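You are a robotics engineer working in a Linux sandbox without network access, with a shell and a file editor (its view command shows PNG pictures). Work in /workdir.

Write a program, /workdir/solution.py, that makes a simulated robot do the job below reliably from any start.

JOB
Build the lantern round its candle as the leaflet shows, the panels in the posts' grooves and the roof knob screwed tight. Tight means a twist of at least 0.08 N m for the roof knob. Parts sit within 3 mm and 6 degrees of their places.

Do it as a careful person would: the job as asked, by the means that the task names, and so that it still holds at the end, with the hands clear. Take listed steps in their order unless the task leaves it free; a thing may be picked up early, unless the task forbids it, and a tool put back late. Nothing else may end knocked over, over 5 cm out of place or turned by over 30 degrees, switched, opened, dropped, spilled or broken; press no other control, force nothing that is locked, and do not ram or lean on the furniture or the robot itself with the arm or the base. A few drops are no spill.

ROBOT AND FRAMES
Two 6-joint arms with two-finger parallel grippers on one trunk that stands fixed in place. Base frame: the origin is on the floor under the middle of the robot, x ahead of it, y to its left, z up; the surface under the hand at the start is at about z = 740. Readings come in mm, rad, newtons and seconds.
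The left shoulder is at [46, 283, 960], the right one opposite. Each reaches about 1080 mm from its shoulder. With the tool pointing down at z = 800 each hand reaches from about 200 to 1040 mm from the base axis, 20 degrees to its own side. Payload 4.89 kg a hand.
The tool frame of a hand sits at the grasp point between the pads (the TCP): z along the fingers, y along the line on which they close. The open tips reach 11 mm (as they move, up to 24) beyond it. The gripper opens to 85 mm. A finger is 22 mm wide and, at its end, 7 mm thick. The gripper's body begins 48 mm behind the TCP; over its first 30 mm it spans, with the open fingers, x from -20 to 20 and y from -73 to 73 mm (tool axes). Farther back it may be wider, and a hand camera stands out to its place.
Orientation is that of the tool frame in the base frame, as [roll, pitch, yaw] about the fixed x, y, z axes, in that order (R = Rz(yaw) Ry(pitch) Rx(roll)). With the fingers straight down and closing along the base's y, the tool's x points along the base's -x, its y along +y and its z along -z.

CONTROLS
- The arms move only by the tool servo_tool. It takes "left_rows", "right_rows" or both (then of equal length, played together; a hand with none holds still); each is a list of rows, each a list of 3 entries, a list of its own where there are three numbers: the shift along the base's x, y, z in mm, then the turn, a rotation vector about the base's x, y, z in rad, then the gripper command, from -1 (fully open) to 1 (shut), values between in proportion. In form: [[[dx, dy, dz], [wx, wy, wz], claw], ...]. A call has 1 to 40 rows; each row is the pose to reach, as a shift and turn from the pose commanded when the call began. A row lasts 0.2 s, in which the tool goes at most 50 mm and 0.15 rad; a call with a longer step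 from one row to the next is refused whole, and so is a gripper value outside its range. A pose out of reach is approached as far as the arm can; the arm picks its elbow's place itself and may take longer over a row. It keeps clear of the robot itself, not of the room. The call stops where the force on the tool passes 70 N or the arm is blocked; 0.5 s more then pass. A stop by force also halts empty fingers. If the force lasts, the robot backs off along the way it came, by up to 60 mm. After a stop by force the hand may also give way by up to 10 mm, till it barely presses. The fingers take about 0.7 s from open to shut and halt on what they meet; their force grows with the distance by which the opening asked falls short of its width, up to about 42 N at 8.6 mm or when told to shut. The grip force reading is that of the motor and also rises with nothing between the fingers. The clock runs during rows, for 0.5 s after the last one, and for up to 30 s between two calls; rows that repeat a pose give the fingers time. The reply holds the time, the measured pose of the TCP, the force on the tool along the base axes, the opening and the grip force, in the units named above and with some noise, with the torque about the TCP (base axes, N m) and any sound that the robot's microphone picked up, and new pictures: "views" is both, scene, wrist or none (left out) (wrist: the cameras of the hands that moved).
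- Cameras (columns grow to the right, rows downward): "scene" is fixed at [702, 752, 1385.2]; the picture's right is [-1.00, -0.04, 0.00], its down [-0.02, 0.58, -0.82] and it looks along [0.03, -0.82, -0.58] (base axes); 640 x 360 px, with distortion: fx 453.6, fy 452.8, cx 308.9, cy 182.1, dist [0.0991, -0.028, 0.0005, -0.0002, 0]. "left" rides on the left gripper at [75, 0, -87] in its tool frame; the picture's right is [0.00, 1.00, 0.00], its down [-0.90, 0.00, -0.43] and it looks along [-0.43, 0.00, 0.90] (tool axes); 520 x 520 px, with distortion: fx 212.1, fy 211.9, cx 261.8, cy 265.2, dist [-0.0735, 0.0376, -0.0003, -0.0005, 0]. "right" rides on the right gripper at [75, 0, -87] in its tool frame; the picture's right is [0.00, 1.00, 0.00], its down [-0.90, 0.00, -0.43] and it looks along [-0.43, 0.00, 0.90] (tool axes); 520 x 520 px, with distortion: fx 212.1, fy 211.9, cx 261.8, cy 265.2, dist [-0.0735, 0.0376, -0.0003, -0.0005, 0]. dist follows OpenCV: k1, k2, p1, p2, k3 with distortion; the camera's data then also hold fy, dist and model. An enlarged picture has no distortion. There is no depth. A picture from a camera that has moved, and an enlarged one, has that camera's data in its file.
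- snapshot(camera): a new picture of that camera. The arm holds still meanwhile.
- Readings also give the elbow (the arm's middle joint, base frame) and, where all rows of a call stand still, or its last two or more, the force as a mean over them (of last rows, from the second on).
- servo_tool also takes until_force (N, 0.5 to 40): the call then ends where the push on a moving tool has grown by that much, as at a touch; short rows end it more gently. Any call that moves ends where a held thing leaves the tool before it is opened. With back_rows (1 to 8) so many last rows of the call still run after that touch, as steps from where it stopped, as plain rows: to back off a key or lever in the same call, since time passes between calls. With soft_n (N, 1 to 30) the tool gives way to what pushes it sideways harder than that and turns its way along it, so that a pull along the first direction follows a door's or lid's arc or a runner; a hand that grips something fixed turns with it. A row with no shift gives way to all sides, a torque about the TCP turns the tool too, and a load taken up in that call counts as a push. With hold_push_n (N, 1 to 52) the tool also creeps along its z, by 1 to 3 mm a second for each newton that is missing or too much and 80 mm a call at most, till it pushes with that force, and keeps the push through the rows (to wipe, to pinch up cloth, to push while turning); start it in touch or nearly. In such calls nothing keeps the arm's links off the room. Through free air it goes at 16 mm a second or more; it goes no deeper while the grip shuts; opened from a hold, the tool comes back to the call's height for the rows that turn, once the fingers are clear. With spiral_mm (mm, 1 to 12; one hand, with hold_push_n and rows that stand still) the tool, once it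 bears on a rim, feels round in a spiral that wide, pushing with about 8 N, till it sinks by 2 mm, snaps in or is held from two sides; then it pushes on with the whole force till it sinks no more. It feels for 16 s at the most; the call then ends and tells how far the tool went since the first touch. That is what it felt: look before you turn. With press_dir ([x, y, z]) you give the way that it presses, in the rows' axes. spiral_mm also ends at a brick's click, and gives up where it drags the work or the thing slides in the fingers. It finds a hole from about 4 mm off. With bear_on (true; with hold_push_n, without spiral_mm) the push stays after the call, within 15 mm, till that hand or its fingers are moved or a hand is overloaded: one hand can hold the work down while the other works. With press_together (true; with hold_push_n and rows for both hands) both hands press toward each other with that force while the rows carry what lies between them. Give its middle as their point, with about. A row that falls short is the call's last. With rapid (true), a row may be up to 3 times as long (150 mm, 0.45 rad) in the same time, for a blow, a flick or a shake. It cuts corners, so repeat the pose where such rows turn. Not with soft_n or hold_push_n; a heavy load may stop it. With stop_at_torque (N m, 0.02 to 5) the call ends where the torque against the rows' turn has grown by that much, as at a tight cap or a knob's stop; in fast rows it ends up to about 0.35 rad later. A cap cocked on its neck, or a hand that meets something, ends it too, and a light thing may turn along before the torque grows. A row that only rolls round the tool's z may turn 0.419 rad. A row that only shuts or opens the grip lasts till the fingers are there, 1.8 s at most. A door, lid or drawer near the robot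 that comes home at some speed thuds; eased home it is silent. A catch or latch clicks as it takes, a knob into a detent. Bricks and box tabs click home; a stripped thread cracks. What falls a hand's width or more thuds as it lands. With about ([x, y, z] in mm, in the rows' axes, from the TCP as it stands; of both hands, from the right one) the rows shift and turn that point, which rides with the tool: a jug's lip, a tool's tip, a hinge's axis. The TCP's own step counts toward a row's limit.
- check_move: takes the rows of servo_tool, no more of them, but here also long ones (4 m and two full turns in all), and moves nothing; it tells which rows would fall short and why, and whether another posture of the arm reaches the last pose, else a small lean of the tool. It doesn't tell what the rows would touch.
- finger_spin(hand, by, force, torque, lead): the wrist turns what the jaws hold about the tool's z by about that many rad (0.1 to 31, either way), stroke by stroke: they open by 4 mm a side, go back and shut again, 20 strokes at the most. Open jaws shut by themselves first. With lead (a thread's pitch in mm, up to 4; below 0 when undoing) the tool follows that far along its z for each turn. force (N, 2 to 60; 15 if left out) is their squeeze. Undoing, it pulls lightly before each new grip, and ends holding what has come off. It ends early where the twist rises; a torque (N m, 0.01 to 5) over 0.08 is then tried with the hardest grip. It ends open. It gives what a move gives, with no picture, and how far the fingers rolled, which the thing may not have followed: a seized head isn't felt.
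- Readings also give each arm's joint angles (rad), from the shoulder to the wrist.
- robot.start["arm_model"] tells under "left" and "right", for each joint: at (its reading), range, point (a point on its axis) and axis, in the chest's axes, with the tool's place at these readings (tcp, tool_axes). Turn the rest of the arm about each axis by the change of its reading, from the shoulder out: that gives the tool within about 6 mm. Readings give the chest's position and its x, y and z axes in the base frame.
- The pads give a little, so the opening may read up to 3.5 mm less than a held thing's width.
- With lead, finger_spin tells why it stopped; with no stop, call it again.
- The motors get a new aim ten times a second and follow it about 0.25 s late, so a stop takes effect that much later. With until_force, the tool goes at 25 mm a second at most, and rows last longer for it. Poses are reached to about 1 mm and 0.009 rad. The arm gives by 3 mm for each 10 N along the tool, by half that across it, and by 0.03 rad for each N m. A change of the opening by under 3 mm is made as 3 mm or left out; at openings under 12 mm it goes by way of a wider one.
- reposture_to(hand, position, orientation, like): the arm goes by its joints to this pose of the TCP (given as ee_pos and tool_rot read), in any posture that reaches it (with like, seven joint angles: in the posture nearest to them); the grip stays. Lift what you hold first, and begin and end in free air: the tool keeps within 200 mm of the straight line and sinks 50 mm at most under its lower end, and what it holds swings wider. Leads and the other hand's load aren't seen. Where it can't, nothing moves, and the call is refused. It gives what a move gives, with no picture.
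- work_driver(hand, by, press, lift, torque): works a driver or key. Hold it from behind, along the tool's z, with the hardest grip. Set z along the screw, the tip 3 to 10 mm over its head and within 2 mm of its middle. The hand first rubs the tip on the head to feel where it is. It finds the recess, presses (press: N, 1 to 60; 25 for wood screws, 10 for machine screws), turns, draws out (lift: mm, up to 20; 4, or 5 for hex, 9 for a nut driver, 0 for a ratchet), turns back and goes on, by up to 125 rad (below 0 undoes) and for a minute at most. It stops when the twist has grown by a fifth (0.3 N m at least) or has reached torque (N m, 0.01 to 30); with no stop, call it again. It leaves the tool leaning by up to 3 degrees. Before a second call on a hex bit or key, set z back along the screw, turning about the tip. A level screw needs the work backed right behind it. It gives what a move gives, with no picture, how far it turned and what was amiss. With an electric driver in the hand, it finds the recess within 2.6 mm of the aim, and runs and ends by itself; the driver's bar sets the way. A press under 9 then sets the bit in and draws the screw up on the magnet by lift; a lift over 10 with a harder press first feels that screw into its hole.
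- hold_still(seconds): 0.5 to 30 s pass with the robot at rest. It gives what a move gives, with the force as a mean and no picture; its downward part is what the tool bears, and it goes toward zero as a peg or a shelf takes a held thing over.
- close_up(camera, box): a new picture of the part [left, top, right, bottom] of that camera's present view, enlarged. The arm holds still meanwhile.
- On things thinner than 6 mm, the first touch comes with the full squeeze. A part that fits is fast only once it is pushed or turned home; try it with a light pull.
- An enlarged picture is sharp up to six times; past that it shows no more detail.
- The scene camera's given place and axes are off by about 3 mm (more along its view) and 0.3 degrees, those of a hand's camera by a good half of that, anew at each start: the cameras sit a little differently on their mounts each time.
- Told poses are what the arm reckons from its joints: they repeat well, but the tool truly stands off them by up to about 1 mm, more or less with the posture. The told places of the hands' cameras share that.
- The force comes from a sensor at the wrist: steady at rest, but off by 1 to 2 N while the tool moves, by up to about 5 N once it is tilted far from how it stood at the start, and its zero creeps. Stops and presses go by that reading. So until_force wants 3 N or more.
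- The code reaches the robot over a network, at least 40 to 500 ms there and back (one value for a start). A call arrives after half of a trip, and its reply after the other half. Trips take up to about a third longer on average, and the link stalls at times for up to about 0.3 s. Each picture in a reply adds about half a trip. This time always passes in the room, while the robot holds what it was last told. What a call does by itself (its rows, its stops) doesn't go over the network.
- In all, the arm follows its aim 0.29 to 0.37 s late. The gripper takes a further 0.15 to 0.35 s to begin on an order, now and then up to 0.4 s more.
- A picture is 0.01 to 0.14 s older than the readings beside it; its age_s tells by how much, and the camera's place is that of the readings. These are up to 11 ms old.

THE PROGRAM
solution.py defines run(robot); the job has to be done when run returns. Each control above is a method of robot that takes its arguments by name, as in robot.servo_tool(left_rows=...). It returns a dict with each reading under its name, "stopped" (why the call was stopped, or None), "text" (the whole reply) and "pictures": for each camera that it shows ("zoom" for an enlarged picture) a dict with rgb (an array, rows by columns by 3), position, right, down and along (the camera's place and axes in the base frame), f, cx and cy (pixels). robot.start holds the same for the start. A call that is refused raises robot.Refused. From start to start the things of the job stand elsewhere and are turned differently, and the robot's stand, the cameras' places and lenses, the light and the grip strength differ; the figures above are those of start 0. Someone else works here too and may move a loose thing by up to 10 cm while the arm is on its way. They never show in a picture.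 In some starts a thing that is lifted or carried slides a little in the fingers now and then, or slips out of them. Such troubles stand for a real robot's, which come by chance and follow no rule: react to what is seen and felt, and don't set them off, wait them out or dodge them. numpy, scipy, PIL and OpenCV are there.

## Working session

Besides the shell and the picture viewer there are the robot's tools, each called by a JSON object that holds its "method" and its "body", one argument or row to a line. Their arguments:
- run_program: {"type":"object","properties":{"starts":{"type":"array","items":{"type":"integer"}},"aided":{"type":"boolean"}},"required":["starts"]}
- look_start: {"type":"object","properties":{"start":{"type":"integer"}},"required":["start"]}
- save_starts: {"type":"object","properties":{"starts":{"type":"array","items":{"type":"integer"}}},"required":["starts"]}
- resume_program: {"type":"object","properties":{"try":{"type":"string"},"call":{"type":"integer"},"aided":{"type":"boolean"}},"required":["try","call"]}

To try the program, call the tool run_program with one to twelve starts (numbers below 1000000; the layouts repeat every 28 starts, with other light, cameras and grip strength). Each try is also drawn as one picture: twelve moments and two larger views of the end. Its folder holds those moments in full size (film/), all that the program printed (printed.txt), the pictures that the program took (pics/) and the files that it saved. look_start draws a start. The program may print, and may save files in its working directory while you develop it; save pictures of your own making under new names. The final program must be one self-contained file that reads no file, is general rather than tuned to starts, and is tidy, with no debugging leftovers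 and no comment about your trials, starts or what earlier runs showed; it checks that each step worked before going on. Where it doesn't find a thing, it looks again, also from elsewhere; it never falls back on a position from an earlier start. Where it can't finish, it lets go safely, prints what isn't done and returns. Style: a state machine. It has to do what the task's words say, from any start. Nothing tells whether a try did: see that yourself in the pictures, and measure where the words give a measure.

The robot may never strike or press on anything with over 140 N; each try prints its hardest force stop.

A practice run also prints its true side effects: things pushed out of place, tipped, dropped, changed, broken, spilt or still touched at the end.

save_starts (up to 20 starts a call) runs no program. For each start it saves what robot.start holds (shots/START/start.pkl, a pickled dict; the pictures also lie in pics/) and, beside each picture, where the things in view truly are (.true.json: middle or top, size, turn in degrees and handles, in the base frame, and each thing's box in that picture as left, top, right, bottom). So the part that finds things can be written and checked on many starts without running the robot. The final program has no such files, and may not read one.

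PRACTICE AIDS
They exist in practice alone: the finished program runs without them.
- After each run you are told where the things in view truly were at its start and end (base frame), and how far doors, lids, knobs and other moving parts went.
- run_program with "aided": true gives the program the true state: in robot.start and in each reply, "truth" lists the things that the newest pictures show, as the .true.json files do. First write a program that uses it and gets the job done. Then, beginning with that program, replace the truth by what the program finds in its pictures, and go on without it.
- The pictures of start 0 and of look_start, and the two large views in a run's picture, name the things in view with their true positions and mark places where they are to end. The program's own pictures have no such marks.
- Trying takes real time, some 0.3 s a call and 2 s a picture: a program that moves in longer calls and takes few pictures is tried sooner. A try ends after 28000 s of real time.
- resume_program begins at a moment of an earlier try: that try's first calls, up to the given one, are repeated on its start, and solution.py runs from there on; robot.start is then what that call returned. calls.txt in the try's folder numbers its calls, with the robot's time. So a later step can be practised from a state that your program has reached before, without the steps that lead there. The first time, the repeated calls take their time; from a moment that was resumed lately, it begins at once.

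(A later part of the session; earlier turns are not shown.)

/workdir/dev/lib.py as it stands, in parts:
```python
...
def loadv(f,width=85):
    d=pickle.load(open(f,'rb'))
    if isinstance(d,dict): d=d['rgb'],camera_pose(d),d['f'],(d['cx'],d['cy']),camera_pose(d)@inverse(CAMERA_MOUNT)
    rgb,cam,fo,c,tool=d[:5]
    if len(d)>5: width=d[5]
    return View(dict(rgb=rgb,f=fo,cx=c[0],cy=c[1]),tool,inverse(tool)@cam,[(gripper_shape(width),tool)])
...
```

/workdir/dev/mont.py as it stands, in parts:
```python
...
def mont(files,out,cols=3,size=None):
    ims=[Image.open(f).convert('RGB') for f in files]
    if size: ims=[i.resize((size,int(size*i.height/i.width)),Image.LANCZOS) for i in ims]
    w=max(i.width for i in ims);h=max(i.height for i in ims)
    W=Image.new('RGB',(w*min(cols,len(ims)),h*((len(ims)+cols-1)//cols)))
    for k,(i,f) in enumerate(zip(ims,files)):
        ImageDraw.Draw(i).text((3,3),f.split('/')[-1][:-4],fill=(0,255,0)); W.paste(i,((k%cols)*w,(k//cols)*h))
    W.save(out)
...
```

```bash
cd /workdir; cat src/c_kit.py src/d_vision.py
```

```text
# ---------------------------------------------------------------------------------------------
# The kit. Each part's origin is the middle of its foot, with z up.
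# ---------------------------------------------------------------------------------------------

BENCH_TOP = 740.0
BOARD_TOP = BENCH_TOP + 9
PITCH = 58.0           # from the lantern's axis to a post's or a panel's middle
ROUND = 18             # a round part counts as one with so many equal sides


def quarters(matrix):
    return [pose(turn=k * QUARTER * Z) @ matrix for k in range(4)]


def base_shape():
    edges = cage(square(82, 1.2), square(82, 30)) + loop(circle(28.8, 30))
    for x, y, _ in square(PITCH, 0):
        edges += loop(square(11.5, 30, x, y))
    return Shape([box((-82, -82, 0), (82, 82, 30))], edges)


def post_shape():
    """A square bar with grooves in its faces +x and +y."""
    section = vec((-11, -11, 0), (11, -11, 0), (11, -3.6, 0), (6, -3.6, 0), (6, 3.6, 0), (11, 3.6, 0),
                  (11, 11, 0), (3.6, 11, 0), (3.6, 6, 0), (-3.6, 6, 0), (-3.6, 11, 0), (-11, 11, 0))
    solids = [box((-11, -11, 0), (6, 6, 140)), box((-11, -11, 0), (11, -3.6, 140)),
              box((-11, -11, 0), (-3.6, 11, 140)), box((3.6, 3.6, 0), (11, 11, 140))]
    return Shape(solids, cage(section, section + 140 * Z), 2.0)


def panel_shape():
    """A frame in the x-z plane, with two diagonal bars."""
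    solids = [box((-51.5, -3, 0), (-37.5, 3, 115)), box((37.5, -3, 0), (51.5, 3, 115)),
              box((-51.5, -3, 0), (51.5, 3, 14)), box((-51.5, -3, 101), (51.5, 3, 115))]
    for side in (-1, 1):
        ends = (side * 41, 10), (-side * 41, 105)
        solids.append(vec(*[(x + dx, y, z) for x, z in ends for dx in (-5, 5) for y in (-2.5, 2.5)]))
    edges = cage(rectangle(51.5, 3, 0), rectangle(51.5, 3, 115))
    for y in (-3, 3):
        edges += [(vec(x, y, 24), vec(x, y, 91)) for x in (-37.5, 37.5)]
        edges += [(vec(-28, y, z), vec(28, y, z)) for z in (14, 101)]
    return Shape(solids, edges)


def frame_shape():
    rails = [carry(where, box((43.2, -78, 0), (78, 78, 18))) for where in quarters(pose())]
    return Shape(rails, cage(square(78, 0), square(78, 18)) + cage(square(43.2, 0), square(43.2, 18)))


def roof_shape():
    """A plug for the frame's opening, a hipped roof, a block and the knob's stud."""
    solids = [box((-42.5, -42.5, 0), (42.5, 42.5, 8)), np.r_[square(74, 8), square(74, 12), square(21, 42)],
              box((-19, -19, 42), (19, 19, 62))]
    edges = cage(square(74, 12), square(21, 42)) + loop(square(74, 8)) + cage(square(19, 42), square(19, 62))
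    return Shape(solids, edges, rounds=[lathe((2.8, 62), (2.8, 85.5))])


def dish_shape():
    return Shape([], loop(circle(28, 16)) + loop(circle(23, 16)), 2.0, [lathe((28, 0), (28, 16))])


def candle_shape():
    wick = box((-1, -1, 70), (1, 1, 77))
    return Shape([wick], loop(circle(21.6, 69.6)), 2.0, [lathe((21.9, 0), (21.9, 69), (21, 70))])


def dome_shape():
    edges = loop(circle(26.9, 8)) + loop(circle(4.4, 14, 16))
    return Shape([], edges, 2.0, [lathe((26.9, 0), (26.9, 8), (11, 14))])


def knob_shape():
    return Shape(spacing=1.5, rounds=[lathe((9.5, 0), (13.9, 6), (13.9, 16), (11, 22), (4, 26))])


class Kind:
    """A sort of part: its shape, how many turns about z leave it the same, and how it is gripped.

    A hold is the point that the fingertips reach down to, with the yaw of the fingers; the
    leans, in degrees, stand in the order in which they are liked.
    """

    def __init__(self, name, shape, sides, width=0.0, holds=(), leans=(), rack=None):
        self.name, self.shape, self.sides, self.width, self.rack = name, shape, sides, width, rack
        self.opening = width + 17
        self.rest = BOARD_TOP + (4 if rack else 0)
        self.turns = np.array([pose(turn=k * 2 * math.pi / sides * Z) for k in range(sides)])
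        self.grips, self.dislikes = [], []
        for (at, yaw), (rank, lean), turn in itertools.product(holds, enumerate(leans), self.turns):
            sine = math.sin(lean * DEG)
            tips = pose(at, yaw * Z) @ tool_pose((12 * sine, 0, 11 * abs(sine)), 0, lean * DEG)
            self.grips.append(turn @ tips @ pose(-fingertip(width) * Z))
            self.dislikes.append(6.0 * rank + abs(at[0]))


def rack(half_x, half_y):
    return Shape([box((-half_x, -half_y, -4), (half_x, half_y, 16))])


LEANS = (0, 10, -10, 20, -20, 30, -30, 38, -38, 45)
BOARD = Kind("work board", Shape([box((-175, -450, -9), (175, 450, 0))], loop(rectangle(175, 450, 0)), 8.0), 2)
BASE = Kind("base", base_shape(), 4)
DISH = Kind("dish", dish_shape(), ROUND, 56, [((0, 0, 7), 0)], LEANS)
CANDLE = Kind("candle", candle_shape(), ROUND, 44, [((0, 0, 42), 0)], (10, 0, 20, -10, 30, -20, 38, -30))
POST = Kind("post", post_shape(), 1, 22, [((0, 0, 114), k * QUARTER) for k in range(4)],
            (10, 0, 20, -10, 30, -20, 38, -30, 45, -38), rack(33, 33))
PANEL = Kind("panel", panel_shape(), 2, 6, [((x, 0, 95), 0) for x in (0, -22, 22)], LEANS, rack(62, 25))
FRAME = Kind("top frame", frame_shape(), 4, 34.8, [((0, y, 2.5), 0) for y in (-60.6, 60.6)], (10, 20, 0, -10, 30, -20))
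ROOF = Kind("roof", roof_shape(), 4, 38, [((0, 0, 44.5), 0)], (10, 20, 0, -10, 30, -20))
DOME = Kind("dome", dome_shape(), ROUND, 53, [((0, 0, 2), 0)], (0, 10, -10, 20, -20))
KNOB = Kind("knob", knob_shape(), ROUND, 27.5, [((0, 0, 2.5), 0)], (0,))


class Thing:
    def __init__(self, kind, where):
        self.kind, self.shape, self.where = kind, kind.shape, where


class Seat:
    """A part's place, in the base's frame: the last stretch down to it, and the marks on what bears it."""

    def __init__(self, kind, where, depth=0.0, marks=()):
        self.kind, self.where, self.depth, self.marks = kind, where, depth, marks
        self.thing = None


def leaflet():
    """The seats, step by step."""
    base = Seat(BASE, pose())
    dish = Seat(DISH, pose(25 * Z), 5, [(base, circle(29, 30, 8))])
    candle = Seat(CANDLE, pose(28 * Z), 13, [(dish, circle(23, 41, 8))])
    posts = [Seat(POST, where, 18, [(base, carry(where, square(11.5, 18)))])
             for where in quarters(pose((-PITCH, -PITCH, 12)))]
    panels = [Seat(PANEL, where, 122, [(posts[k], carry(where, [(-52, 0, 122)])),
                                       (posts[(k + 1) % 4], carry(where, [(52, 0, 122)]))])
              for k, where in enumerate(quarters(pose((0, -PITCH, 30))))]
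    frame = Seat(FRAME, pose(146 * Z), 6, [(post, carry(post.where, [140 * Z])) for post in posts])
    roof = Seat(ROOF, pose(156 * Z), 8, [(frame, square(43.2, 164))])
    dome = Seat(DOME, pose(218 * Z), 24, [(roof, vec(242 * Z))])
    knob = Seat(KNOB, pose(238 * Z), 4, [(roof, vec(242 * Z))])
    return [[base], [dish], [candle], posts, panels, [frame], [roof], [dome], [knob]]


# ---------------------------------------------------------------------------------------------
# Seeing: shapes are fitted to the edges in the hand cameras' pictures.
# ---------------------------------------------------------------------------------------------

def camera_pose(picture):
    told = np.eye(4)
    told[:3, :3] = Rotation.from_matrix(np.c_[picture["right"], picture["down"], picture["along"]]).as_matrix()
    told[:3, 3] = picture["position"]
    return told


def lookup(image, pixels):
    """The image's values at these pixels (any shape ending in 2)."""
    flat = pixels.reshape(-1, 2).astype(np.float32)
    padded = np.resize(flat, (-(-len(flat) // 512), 512, 2))
    values = cv2.remap(image, padded, None, cv2.INTER_LINEAR, borderMode=cv2.BORDER_REPLICATE)
    return values.reshape(padded.shape[0] * 512, -1)[:len(flat)].reshape(pixels.shape[:-1] + (-1,))


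def edge_field(image, blur):
    """Each pixel's edge as strength * (cos, sin) of twice its normal's angle; soft shadows count little."""
    def tensor(sigma):
        smooth = cv2.GaussianBlur(image, (0, 0), sigma)
        dx, dy = (cv2.Sobel(smooth, cv2.CV_32F, *order) / 8 for order in ((1, 0), (0, 1)))
        return (dx * dx).sum(axis=2), (dy * dy).sum(axis=2), (dx * dy).sum(axis=2)

    xx, yy, xy = tensor(0.9)
    wide = tensor(2.7)
    sharp = np.maximum(np.sqrt(xx + yy) - np.sqrt(wide[0] + wide[1]) - 0.3, 0)
    field = np.dstack([xx - yy, 2 * xy]) * (sharp / (sharp + 2.0) / (xx + yy + 1e-6))[..., None]
    return cv2.GaussianBlur(field, (0, 0), blur) * max(1.0, math.hypot(blur, 1.2) / 1.2) if blur > 0.3 else field


class View:
    """An enlarged (hence undistorted) picture, its camera and the things that may stand in the way."""

    def __init__(self, picture, tool, mount, blockers):
        self.rgb = np.asarray(picture["rgb"], np.float32)
        self.image = cv2.GaussianBlur(16 * np.sqrt(self.rgb + 8), (0, 0), 0.7)
        self.f, self.centre = picture["f"], vec(picture["cx"], picture["cy"])
        self.tool, self.camera, self.blockers = tool, tool @ mount, blockers

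    def project(self, points):
        local = carry(inverse(self.camera), points)
        depth = np.maximum(local[..., 2], 1.0)
        return self.centre + self.f * local[..., :2] / depth[..., None], depth

    def inside(self, pixels, border=3):
        return ((pixels > border) & (pixels < vec(*self.rgb.shape[1::-1]) - 1 - border)).all(axis=-1)

    def sees(self, points, others=()):
        seen = self.inside(self.project(points)[0])
        seen[seen] = in_sight(place_of(self.camera), points[seen], self.blockers + list(others))
        return seen

    def trace(self, shape, where, others=()):
        """The visible edge points of a shape: their places, pixels, picture normals and mm per pixel."""
        eye = carry(inverse(where), place_of(self.camera))
        points, tangents = shape.outline(eye)
        free = ~shape.hides(eye, points)
        points, tangents = carry(where, points[free]), tangents[free] @ where[:3, :3].T
        pixels, depth = self.project(points)
        along = self.project(points + tangents)[0] - pixels
        keep = self.sees(points, others) & (length(along) * depth / self.f > 0.12)
        return points[keep], pixels[keep], unit(along[keep, ::-1] * (-1, 1)), depth[keep] / self.f

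    def slopes(self, points, normals):
        """How many pixels edge points move along their normals for a mm along each base axis."""
        pixels = self.project(points)[0]
        return np.stack([((self.project(points + 0.1 * axis)[0] - pixels) * normals).sum(axis=1) * 10
                         for axis in (X, Y, Z)], axis=1)

    def peaks(self, pixels, normals, reach, count=4):
        """The strongest edges along each normal: their offsets in pixels and strengths from 0 to 1."""
        steps = np.arange(-reach - 2, reach + 3)
        across = normals[:, ::-1] * (-1, 1)
        grid = pixels[:, None] + steps[:, None] * normals[:, None]
        profile = sum(lookup(self.image, grid + k * across[:, None]) for k in (-2, -0.7, 0.7, 2)) / 4
        slope = length(profile[:, 2:] - profile[:, :-2]) / 2
        left, middle, right = slope[:, :-2], slope[:, 1:-1], slope[:, 2:]
        offsets = steps[2:-2] + 0.5 * (left - right) / np.minimum(left - 2 * middle + right, -1e-6)
        nearby = cv2.dilate(slope.astype(np.float32), np.ones((1, 7), np.uint8))[:, 1:-1]
        strength = np.where((middle > left) & (middle >= right) & (middle > 0.4 * nearby), middle, 0)
        best = np.argsort(-strength, axis=1)[:, :count]
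        strength = np.maximum(np.take_along_axis(strength, best, axis=1) - 1.0, 0)
        return np.clip(np.take_along_axis(offsets, best, axis=1), -reach, reach), strength / (strength + 2.5)


def nudged(where, twist, pivot):
    return shifted(turned(where, twist[3:], pivot), twist[:3])


def match(views, shape, where, others, reach, pivot):
    """Edge candidates for a shape: how each point moves with a twist about the pivot, offsets, strengths."""
    rows, offsets, strengths, grains = [np.zeros((0, 6))], [np.zeros((0, 4))], [np.zeros((0, 4))], [np.zeros(0)]
    for view in views:
        points, pixels, normals, grain = view.trace(shape, where, others)
        if len(points):
            found, strength = view.peaks(pixels, normals, int(np.clip(reach / np.median(grain), 4, 60)))
            slopes = view.slopes(points, normals) * grain[:, None]
            rows.append(np.c_[slopes, np.cross(points - pivot, slopes)])
            offsets.append(found * grain[:, None])
            strengths.append(strength)
            grains.append(grain)
    return np.vstack(rows), np.vstack(offsets), np.vstack(strengths), np.concatenate(grains)


def support(views, shape, where, others=()):
    """The share of a shape's visible edges that the pictures bear out, and their visible length."""
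    _, offsets, strengths, grain = match(views, shape, where, others, 1.0, place_of(where))
    near = np.abs(offsets) < np.maximum(1.3 * grain, 0.35)[:, None]
    hits = np.minimum((strengths * near).max(axis=1, initial=0) * 3, 1)
    return (hits.mean() if len(hits) else 0.0), len(hits) * shape.spacing


def refine(views, shape, guess, freedom, others=(), reach=2.0, pivot=None, start=None):
    """Fits a pose to the edges near it. The freedom's columns are the twists expected of the guess."""
    pivot = carry(guess, shape.middle) if pivot is None else pivot
    amount = np.zeros(freedom.shape[1]) if start is None else start.copy()
    for window in (reach, reach / 2, reach / 4, 0.0):
        rows, offsets, strengths, grain = match(views, shape, nudged(guess, freedom @ amount, pivot), others,
                                                1.5 * window + 0.8, pivot + (freedom @ amount)[:3])
        rows, step = rows @ freedom, np.zeros_like(amount)
        for width in window * vec(0.7, 0.6, 0.5, 0.4, 0.35):
            sigma = np.maximum(width, np.maximum(0.8 * grain, 0.15))
            weights = strengths * np.exp(-0.5 * ((offsets - (rows @ step)[:, None]) / sigma[:, None]) ** 2)
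            weights *= (shape.spacing / 8 / np.maximum(0.5 * grain, 0.15) ** 2 / (weights.sum(axis=1) + 0.15))[:, None]
            normal = rows.T @ (weights.sum(axis=1)[:, None] * rows) + np.eye(len(amount))
            step = np.linalg.solve(normal, rows.T @ (weights * offsets).sum(axis=1) - amount)
        amount += step
    return nudged(guess, freedom @ amount, pivot)


def freedoms(shift=(0, 0, 0), turn=(0, 0, 0), axes=np.eye(3)):
    """Expected errors along and about three axes (the columns of axes), as twists."""
    columns = [np.r_[axis * size, 0, 0, 0] for axis, size in zip(axes.T, shift) if size]
    columns += [np.r_[0, 0, 0, axis * size] for axis, size in zip(axes.T, turn) if size]
    return np.array(columns).T


def locate(views, shape, guess, freedom, others=(), pivot=None):
    """Searches up to twice the freedom around a guess; gives the best pose and its support."""
    pivot = carry(guess, shape.middle) if pivot is None else pivot
    traces = [(view,) + view.trace(shape, guess, others) for view in views]
    traces = [trace for trace in traces if len(trace[1]) > 5]
    if not traces:
        return guess, 0.0
    points = np.vstack([trace[1] for trace in traces])
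    travel = vec(*[np.sqrt(((twist[:3] + np.cross(twist[3:], points - pivot)) ** 2).sum(axis=1).mean())
                   for twist in freedom.T])
    stride = 0.7
    while np.prod(2 * np.floor(2 * travel / stride) + 1) > 4000:
        stride *= 1.1
    amounts = vec(*itertools.product(*[np.arange(-(2 * t // stride), 2 * t // stride + 1) * stride / max(t, 1e-9)
                                       for t in travel]))
    twists = amounts @ freedom.T
    turns = Rotation.from_rotvec(twists[:, 3:]).as_matrix()
    scores = -0.004 * (amounts ** 2).sum(axis=1)
    for view, points, _, normals, grain in traces:
        pick = np.linspace(0, len(points) - 1, min(len(points), 150)).astype(int)
        pixels = view.project((points[pick] - pivot) @ turns.transpose(0, 2, 1) + pivot + twists[:, None, :3])[0]
        field = lookup(edge_field(view.image, 0.4 * stride / np.median(grain)), pixels)
        nx, ny = normals[pick].T
        agreement = (field[..., 0] * (nx * nx - ny * ny) + field[..., 1] * 2 * nx * ny) * view.inside(pixels)
        scores += np.clip(agreement, -0.2, 0.8).mean(axis=1) / len(traces)
    best = guess, -1.0
    for _ in range(3):
        top = np.argmax(scores)
        if scores[top] > -np.inf:
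            found = refine(views, shape, guess, freedom, others, max(1.2, stride), pivot, amounts[top])
            best = max(best, (found, support(views, shape, found, others)[0]), key=lambda fit: fit[1])
            scores[length((amounts - amounts[top]) * travel) < 1.8 * stride] = -np.inf
    return best


def scan(view, shape, stance, turn, cell=2.0):
    """Poses of a shape in one stance, anywhere in a picture, the likeliest first."""
    eyes = carry(inverse(stance), place_of(stance) + circle(100, 500, 4))
    points, tangents = shape.outline(eyes.mean(axis=0))
    keep = np.all([~shape.hides(eye, points) for eye in eyes], axis=0) & (np.abs(tangents @ stance[2, :3]) < 0.1)
    points, tangents = points[keep] @ stance[:3, :3].T, tangents[keep] @ stance[:3, :3].T
    xs, ys = (place_of(view.camera)[k] + np.arange(-half, half, cell / 2) for k, half in ((0, 400), (1, 560)))
    floor = np.dstack([*np.meshgrid(xs, ys, indexing="ij"), np.full((len(xs), len(ys)), stance[2, 3])])
    levels, fields = points[:, 2].round(), {}
    for level in np.unique(levels):
        if (levels == level).mean() > 0.08:
            field = edge_field(lookup(view.image, view.project(floor + level * Z)[0]), 1.6)[::2, ::2]
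            coarse = floor[::8, ::8] + level * Z
            seen = cv2.erode(view.sees(coarse.reshape(-1, 3)).reshape(coarse.shape[:2]).astype(np.float32), None)
            fields[level] = field * cv2.resize(seen, field.shape[1::-1])[..., None]
    radius = length(points[:, :2]).max()
    half = int(radius / cell) + 2
    best, yaws = np.zeros((len(xs) // 2, len(ys) // 2), np.float32), 0.0
    for yaw in np.linspace(-turn / 2, turn / 2, math.ceil(turn * radius / 3.5) + 1):
        cells = (carry(pose(turn=yaw * Z), points)[:, :2] / cell).round().astype(int) + half
        phase = (tangents @ (1, 1j, 0) * np.exp(1j * yaw)) ** 2
        score = 0.0
        for (level, field), (channel, weight) in itertools.product(fields.items(), enumerate((phase.real, -phase.imag))):
            kernel = np.zeros((2 * half + 1,) * 2, np.float32)
            np.add.at(kernel, tuple(cells[levels == level].T), weight[levels == level] / len(points))
            score += cv2.filter2D(field[..., channel], -1, kernel, borderType=cv2.BORDER_CONSTANT)
        best, yaws = np.maximum(best, score), np.where(score > best, yaw, yaws)
    peaks = np.argwhere((best == cv2.dilate(best, np.ones((7, 7), np.uint8))) & (best > 0.35 * best.max()))
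    return [(best[i, j], pose(floor[2 * i, 2 * j], yaws[i, j] * Z) @ shifted(stance, -place_of(stance)))
            for i, j in sorted(peaks, key=lambda peak: -best[tuple(peak)])]
```

```bash
cd /workdir; cat src/e_arm.py dev/dbg.py dev/lib.py dev/build.sh dev/mont.py dev/t2.py dev/x7.py
```

```text
# ---------------------------------------------------------------------------------------------
# The arms
# ---------------------------------------------------------------------------------------------

OPEN = 85.0
CAMERA_MOUNT = pose((75, 0, -87), -25.47 * DEG * Y) @ pose(turn=QUARTER * Z)
UPPER_ARM, FOREARM, WRIST_OFFSET, WRIST_LINK, HAND_LENGTH = 425.0, 392.2, 133.5, 100.0, 242.0


class Hand:
    """One arm with its gripper and camera."""

    def __init__(self, robot, side):
        self.robot, self.side, self.sign = robot, side, 1 if side == "left" else -1
        self.lens = robot.start["pictures"][side]
        self.shoulder = vec(*robot.start["chest position"]) + robot.start["arm_model"][side]["point"][0]
        self.home = tool_pose((480, 290 * self.sign, 1080))
        self.mount = CAMERA_MOUNT       # how the camera truly sits on the gripper
        self.offset = np.zeros(3)       # brings this arm's reckoning in line with the other's
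        self.calibrated = False
        self.claw = -1.0
        self.load, self.grip = None, None       # the thing held, and its pose in the tool frame
        self.read(robot.start)
        self.aim = self.told
        self.drift = place_of(camera_pose(self.lens) @ inverse(CAMERA_MOUNT)) - place_of(self.told)

    def read(self, reply):
        def reading(name):
            return np.array(reply[f"{self.side}_{name}"], float)

        self.told = pose(reading("ee_pos"), Rotation.from_euler("xyz", reading("tool_rot")).as_rotvec())
        self.width = float(reading("grip_width"))
        self.stopped, self.text = reply["stopped"], reply["text"]

    @property
    def tool(self):
        return shifted(self.told, self.drift + self.offset)

    @property
    def aimed(self):
        """Where the tool is bound for: the arm lands on it in small steps, now short and now over."""
        return shifted(self.aim, self.drift + self.offset)

    @property
    def held(self):
        return self.tool @ self.grip

    def posture(self, tools):
        """For tool poses: what is left of the reach (mm), and balls along the wrist and the forearm."""
        along = tools[:, :3, 2]
        wrist = place_of(tools) - HAND_LENGTH * along - self.shoulder
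        swing = np.arctan2(wrist[:, 1], wrist[:, 0])
        swing += self.sign * np.arcsin(WRIST_OFFSET / np.maximum(length(wrist[:, :2]), WRIST_OFFSET))
        out = np.c_[np.cos(swing), np.sin(swing), 0 * swing]
        across = np.cross(Z, out)
        link = unit(np.cross(along, across))
        corner = wrist - WRIST_LINK * link
        end = corner + self.sign * WRIST_OFFSET * across
        span = length(end)
        roll = np.arctan2((tools[:, :3, 1] * link).sum(axis=1), -(tools[:, :3, 0] * link).sum(axis=1))
        slack = np.min([UPPER_ARM + FOREARM - span, span - 250, 200 * (3.0 - np.abs(roll)),
                        400 * (0.93 - np.abs((along * across).sum(axis=1)))], axis=0)
        bend = np.arccos(np.clip((span ** 2 + UPPER_ARM ** 2 - FOREARM ** 2) / (2 * span * UPPER_ARM), -1, 1))
        rise = np.arcsin(end[:, 2] / span) + bend
        elbow = UPPER_ARM * (np.cos(rise)[:, None] * out + np.sin(rise)[:, None] * Z)
        centres = [corner, (corner + wrist) / 2, (corner + end) / 2] + [end + k / 4 * (elbow - end) for k in range(5)]
        return slack, np.stack(centres, axis=1) + self.shoulder, vec(46, 44, 44, 44, 44, 44, 46, 58)

    def shift(self, shift, turn=(0, 0, 0), step=40.0, **options):
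        """Moves straight on from the pose now commanded."""
        shift, turn = np.asarray(shift, float), np.asarray(turn, float)
        count = min(39, math.ceil(max(length(shift) / step, length(turn) / min(0.14, step / 150), 1)))
        rows = [[(shift * k / count).tolist(), (turn * k / count).tolist(), self.claw]
                for k in [*range(1, count + 1), count]]
        self.read(self.robot.servo_tool(**{self.side + "_rows": rows}, **options))
        aim = shifted(turned(self.aim, turn, place_of(self.aim)), shift)
        miss, twist = place_of(self.told) - place_of(aim), turn_between(aim, self.told)
        twist *= 1.0 if length(twist) > 0.8 * DEG else 0.25 * turn.any()
        self.aim = shifted(turned(aim, twist, place_of(aim)), miss * np.where(np.abs(miss) > 1.0, 1.0, 0.25))
        if self.load and self.width < self.load.kind.width - 5:
            raise Trouble(f"the {self.load.kind.name} has left the fingers")

    def move(self, goal, **options):
        self.shift(place_of(goal) - place_of(self.aimed), turn_between(self.aim, goal), **options)

    def jaws(self, width):
        claw = float(np.clip(1 - 2 * width / OPEN, -1, 1))
        if claw != self.claw:
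            self.claw = claw
            self.shift((0, 0, 0))

    def blockers(self, tool):
        return [(gripper_shape(self.width), tool)]

    def look(self, points, margin=5.0):
        """An enlarged picture that takes in these points."""
        local = carry(inverse(self.tool @ self.mount), np.reshape(points, (-1, 3)))
        depth = np.maximum(local[:, 2:], 20.0)
        flat = np.r_[(local[:, :2] - margin) / depth, (local[:, :2] + margin) / depth].clip(-1.3, 1.3)
        pixels = vec(self.lens["cx"], self.lens["cy"]) + self.lens["f"] * flat
        size = self.lens["rgb"].shape[0]
        half = np.clip(np.ptp(pixels, axis=0).max() / 2, size / 12, size / 2)
        middle = np.clip((pixels.min(axis=0) + pixels.max(axis=0)) / 2, half, size - half)
        corners = [int(round(v)) for v in np.r_[middle - half, middle + half]]
        picture = self.robot.close_up(camera=self.side, box=corners)["pictures"]["zoom"]
        tool = camera_pose(picture) @ inverse(CAMERA_MOUNT)
        self.drift += 0.5 * (place_of(tool) - place_of(self.told) - self.drift)
        tool = shifted(tool, self.offset)
        return View(picture, tool, self.mount, self.blockers(tool))

    def facing(self, point, distance, yaw=0.0, lean=0.0):
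        """The tool pose that puts a point on the camera's axis."""
        tool = tool_pose((0, 0, 0), yaw, lean)
        return shifted(tool, point - carry(tool @ self.mount, distance * Z))


# ---- development hooks ----
import pickle, time
np.set_printoptions(precision=2,suppress=True,linewidth=200)
NPIC=[0]
def fmt(T): return f'{place_of(T)} yaw {yaw_of(T)/DEG:.2f} tilt {T[:2,2]/DEG}'
def keep(v,name,width=85): pickle.dump((v.rgb.astype('u1'),v.camera,v.f,v.centre,v.tool,width),open(name+'.pkl','wb'))
def draw(view,items,name):
    im=cv2.resize(view.rgb.astype('u1'),None,fx=1.5,fy=1.5,interpolation=cv2.INTER_CUBIC)
    for k,(sh,w) in enumerate(items):
        for u,v in view.trace(sh,w,[i for i in items if i[1] is not w])[1]: cv2.circle(im,(int((1.5*u+.25)*16),int((1.5*v+.25)*16)),12,[(0,255,0),(0,255,255),(255,255,0),(255,0,255)][k%4],-1,cv2.LINE_AA,4)
    NPIC[0]+=1
    cv2.imwrite(f'v{NPIC[0]:03d}_{name}.png',im[...,::-1])
_read=Hand.read
def read(self,reply):
    _read(self,reply); self.time=reply.get('time_s'); self.force=vec(*reply[self.side+'_wrist_force']); self.torque=vec(*reply[self.side+'_ft_torque']); self.squeeze=reply[self.side+'_finger_force']
    extra=[l for l in reply['text'].split('\n') if l and not l.startswith(('left_','right_','time_s','chest','left joints','right joints','stops so')) and 'changed by as much as was asked' not in l]
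    if extra and not getattr(Hand,'quiet',0): print('      >>',self.time,extra)
Hand.read=read
def show(H,t=''): print(f'{t:14s} t{H.time} p{place_of(H.tool)} F{H.force} T{H.torque} w{H.width} g{H.squeeze}','STOP' if H.stopped else '')
import sys,pickle,glob,time,os,json
exec(''.join(open(f).read() for f in sorted(glob.glob('/workdir/src/[a-z]_*.py'))))
np.set_printoptions(precision=2,suppress=True,linewidth=190)
def loadv(f,width=85):
    d=pickle.load(open(f,'rb'))
    if isinstance(d,dict): d=d['rgb'],camera_pose(d),d['f'],(d['cx'],d['cy']),camera_pose(d)@inverse(CAMERA_MOUNT)
    rgb,cam,fo,c,tool=d[:5]
    if len(d)>5: width=d[5]
    return View(dict(rgb=rgb,f=fo,cx=c[0],cy=c[1]),tool,inverse(tool)@cam,[(gripper_shape(width),tool)])
def drawv(view,items,name,k=1.5):
    im=cv2.resize(view.rgb.astype('u1'),None,fx=k,fy=k,interpolation=cv2.INTER_CUBIC)
    for j,(sh,w) in enumerate(items):
        for u,v in view.trace(sh,w,[i for i in items if i[1] is not w])[1]: cv2.circle(im,(int((k*u+k/2-.5)*16),int((k*v+k/2-.5)*16)),12,[(0,255,0),(0,255,255),(255,255,0),(255,0,255)][j%4],-1,cv2.LINE_AA,4)
    cv2.imwrite(name,im[...,::-1])
def line(v,W,a,b,thr=6,tag=''):
    from scipy.ndimage import gaussian_filter1d as g1
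    from scipy.signal import find_peaks
    a=vec(*a);b=vec(*b);L=np.linalg.norm(b-a);P=a+np.arange(0,L,.05)[:,None]*(b-a)/L
    val=lookup(cv2.GaussianBlur(v.image,(0,0),.8),v.project(carry(W,P))[0])
    g=np.linalg.norm(g1(val,3,axis=0,order=1),axis=1)*20;k,_=find_peaks(g,prominence=thr);ax=np.argmax(abs(b-a))
    print(tag,'xyz'[ax],' '.join(f'{P[i,ax]:.2f}({g[i]:.0f})' for i in k))
def fmt(T): return f'{place_of(T)} yaw {yaw_of(T)/DEG:.2f} tilt {T[:2,2]/DEG}'
class FakeRobot:
    class Refused(Exception): pass
    def __init__(s,n): s.start=pickle.load(open(f'/workdir/shots/{n}/start.pkl','rb'))
NAMES={'lantern base':BASE,'top frame':FRAME,'lantern roof':ROOF,'candle dish':DISH,'pillar candle':CANDLE,'cupola dome':DOME,'roof knob':KNOB,'corner post':POST,'crossed panel':PANEL,'lantern work board':BOARD}
def true_things(n):
    th={}
    for c in ['scene','left','right']:
        for t in json.load(open(f'/workdir/shots/{n}/pics/000_{c}.true.json'))['things']:
            if t['name'] in NAMES: th[(t['name'],tuple(t['centre']))]=t
    fr=[t for t in th.values() if t['name']=='top frame'][0]['centre']; b=vec(fr[0]+57,fr[1]-192,0)
    out=[Thing(BOARD,pose(b+(10,0,749))),Thing(BASE,pose(b+(0,0,749)))]
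    out+=[Thing(POST,pose(b+(x,y,753),w*DEG*Z)) for x,y,w in[(77,162,180),(77,228,-90),(143,162,-90),(143,228,0)]]
    out+=[Thing(PANEL,pose(b+(x,365,753),QUARTER*Z)) for x in(-5,45,95,145)]
    for t in th.values():
        k=NAMES[t['name']]
        if k in(BOARD,BASE,POST,PANEL): continue
        w=pose((*t['centre'][:2],749),wrap(t['yaw']*DEG,QUARTER)*Z)
        if t['tilt']: w=pose(t['centre'],t['tilt']*DEG*Y)@pose(-8*Z)
        out.append(Thing(k,w))
    return out
#!/bin/bash
cd /workdir; cat src/[a-z]_*.py > solution.py; for f in "$@"; do cat dev/$f >> solution.py; done; python3 -m py_compile solution.py
import sys
from PIL import Image, ImageDraw
def mont(files,out,cols=3,size=None):
    ims=[Image.open(f).convert('RGB') for f in files]
    if size: ims=[i.resize((size,int(size*i.height/i.width)),Image.LANCZOS) for i in ims]
    w=max(i.width for i in ims);h=max(i.height for i in ims)
    W=Image.new('RGB',(w*min(cols,len(ims)),h*((len(ims)+cols-1)//cols)))
    for k,(i,f) in enumerate(zip(ims,files)):
        ImageDraw.Draw(i).text((3,3),f.split('/')[-1][:-4],fill=(0,255,0)); W.paste(i,((k%cols)*w,(k//cols)*h))
    W.save(out)
if __name__=='__main__':
    mont(sys.argv[4:],'/workdir/pics/'+sys.argv[1]+'.png',int(sys.argv[2]),int(sys.argv[3]) or None)
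from lib import *
r=FakeRobot(0)
for side in('left','right'):
    h=Hand(r,side); s,b,rad=h.posture(h.told[None]); q=r.start[side+'_joint angles']
    print(side,s,817.2-math.sqrt(425**2+392.2**2+2*425*392.2*math.cos(q[3])),b[0,[0,3,-1]],r.start[side+'_elbow'],h.drift, turn_between(camera_pose(h.lens),h.told@CAMERA_MOUNT)/DEG)
def startview(n,side):
    p=dict(FakeRobot(n).start['pictures'][side]); K=np.array([[p['f'],0,p['cx']],[0,p['fy'],p['cy']],[0,0,1]]); K2=K.copy();K2[1,1]=p['f']
    p['rgb']=cv2.undistort(p['rgb'],K,np.array(p['dist']),None,K2); tool=camera_pose(p)@inverse(CAMERA_MOUNT)
    return View(p,tool,CAMERA_MOUNT,[(gripper_shape(85),tool)])
for n in(0,7,12):
  for side,kinds in(('right',(BOARD,BASE,ROOF,DISH,CANDLE,DOME,KNOB)),('left',(FRAME,POST,PANEL))):
    v=startview(n,side); T=true_things(n)
    for k in kinds:
        t=time.time(); c=scan(v,k.shape,pose(k.rest*Z),0 if k.sides==ROUND else 20*DEG if k is BOARD else 2*math.pi/max(k.sides,4 if k is POST else 1))
        hit=[i for i,(s,w) in enumerate(c) if any(th.kind is k and length((place_of(w)-place_of(th.where))[:2])<7 for th in T)]
        print(n,k.name,len(c),hit,[round(float(s),2) for s,w in c[:6]],f'{time.time()-t:.1f}s')
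def run(robot):
    L=Hand(robot,'left'); R=Hand(robot,'right')
    b=[vec(*t['centre']) for t in robot.start['truth'] if t['name']=='top frame'][0]+(67,-192,0); b[2]=749
    for H in (L,R): H.shift((0,0,1085-H.tool[2,3]))
    L.move(L.home)
    R.move(tool_pose((800,-200,1085))); keep(R.look(box((560,-700,749),(1030,300,749))),'first')
    for H in (L,R):
        H.move(tool_pose(b+(15,H.sign*235,336)))
        keep(H.look(box(b+(-205,H.sign*-10,0),b+(225,H.sign*480,0))),H.side)
        for k,(y0,y1) in enumerate([(-10,250),(220,480)]): keep(H.look(box(b+(-205,H.sign*y0,0),b+(225,H.sign*y1,0))),H.side+str(k))
```

```bash
cd /workdir/dev; cat t3.py; ls ../pics ../start0/pics; python3 - <<'E'
from lib import *
fs=[]
for n,names in((10,['first','left','right']),(13,['left0','left1','right0'])):
    for k in names:
        v=loadv(f'../runs/013_start{n}/{k}.pkl'); print(k,v.rgb.shape,v.f); f=f'../pics/o_{n}_{k}.png'; cv2.imwrite(f,v.rgb.astype('u1')[...,::-1]); fs.append(f)
from mont import mont
mont(fs,'../pics/m1.png',3,None)
E
```

```text
from lib import *
fs=[]
for n in(5,13,43):
    for f in('first','left','right','right1'):
        v=loadv(f'../runs/013_start{n}/{f}.pkl'); fs.append(f'/workdir/pics/o{n}_{f}.png'); cv2.imwrite(fs[-1],v.rgb.astype('u1')[...,::-1])
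from mont import mont; mont(fs,'/workdir/pics/m1.png',4,460)
../pics:
all_left.png
all_right.png
all_scene.png
d_left0.png
d_left6.png
d_right0.png
d_right6.png
leaf.png
m1.png
m2.png
o0.png
o13_first.png
o13_left.png
o13_right.png
o13_right1.png
o3.png
o43_first.png
o43_left.png
o43_right.png
o43_right1.png
o5_first.png
o5_left.png
o5_right.png
o5_right1.png
o6.png
o7.png
parts.png
t00.png
t01.png
t02.png
t03.png
t04.png
t05.png
t06.png
t07.png
t08.png
t09.png
t10.png
t11.png

../start0/pics:
000_left.json
000_left.png
000_right.json
000_right.png
000_scene.json
000_scene.png
first (520, 520, 3) 207.1
left (520, 520, 3) 320.5
right (520, 520, 3) 321.5
left0 (520, 520, 3) 434.1
left1 (520, 520, 3) 434.1
right0 (520, 520, 3) 433.7
```

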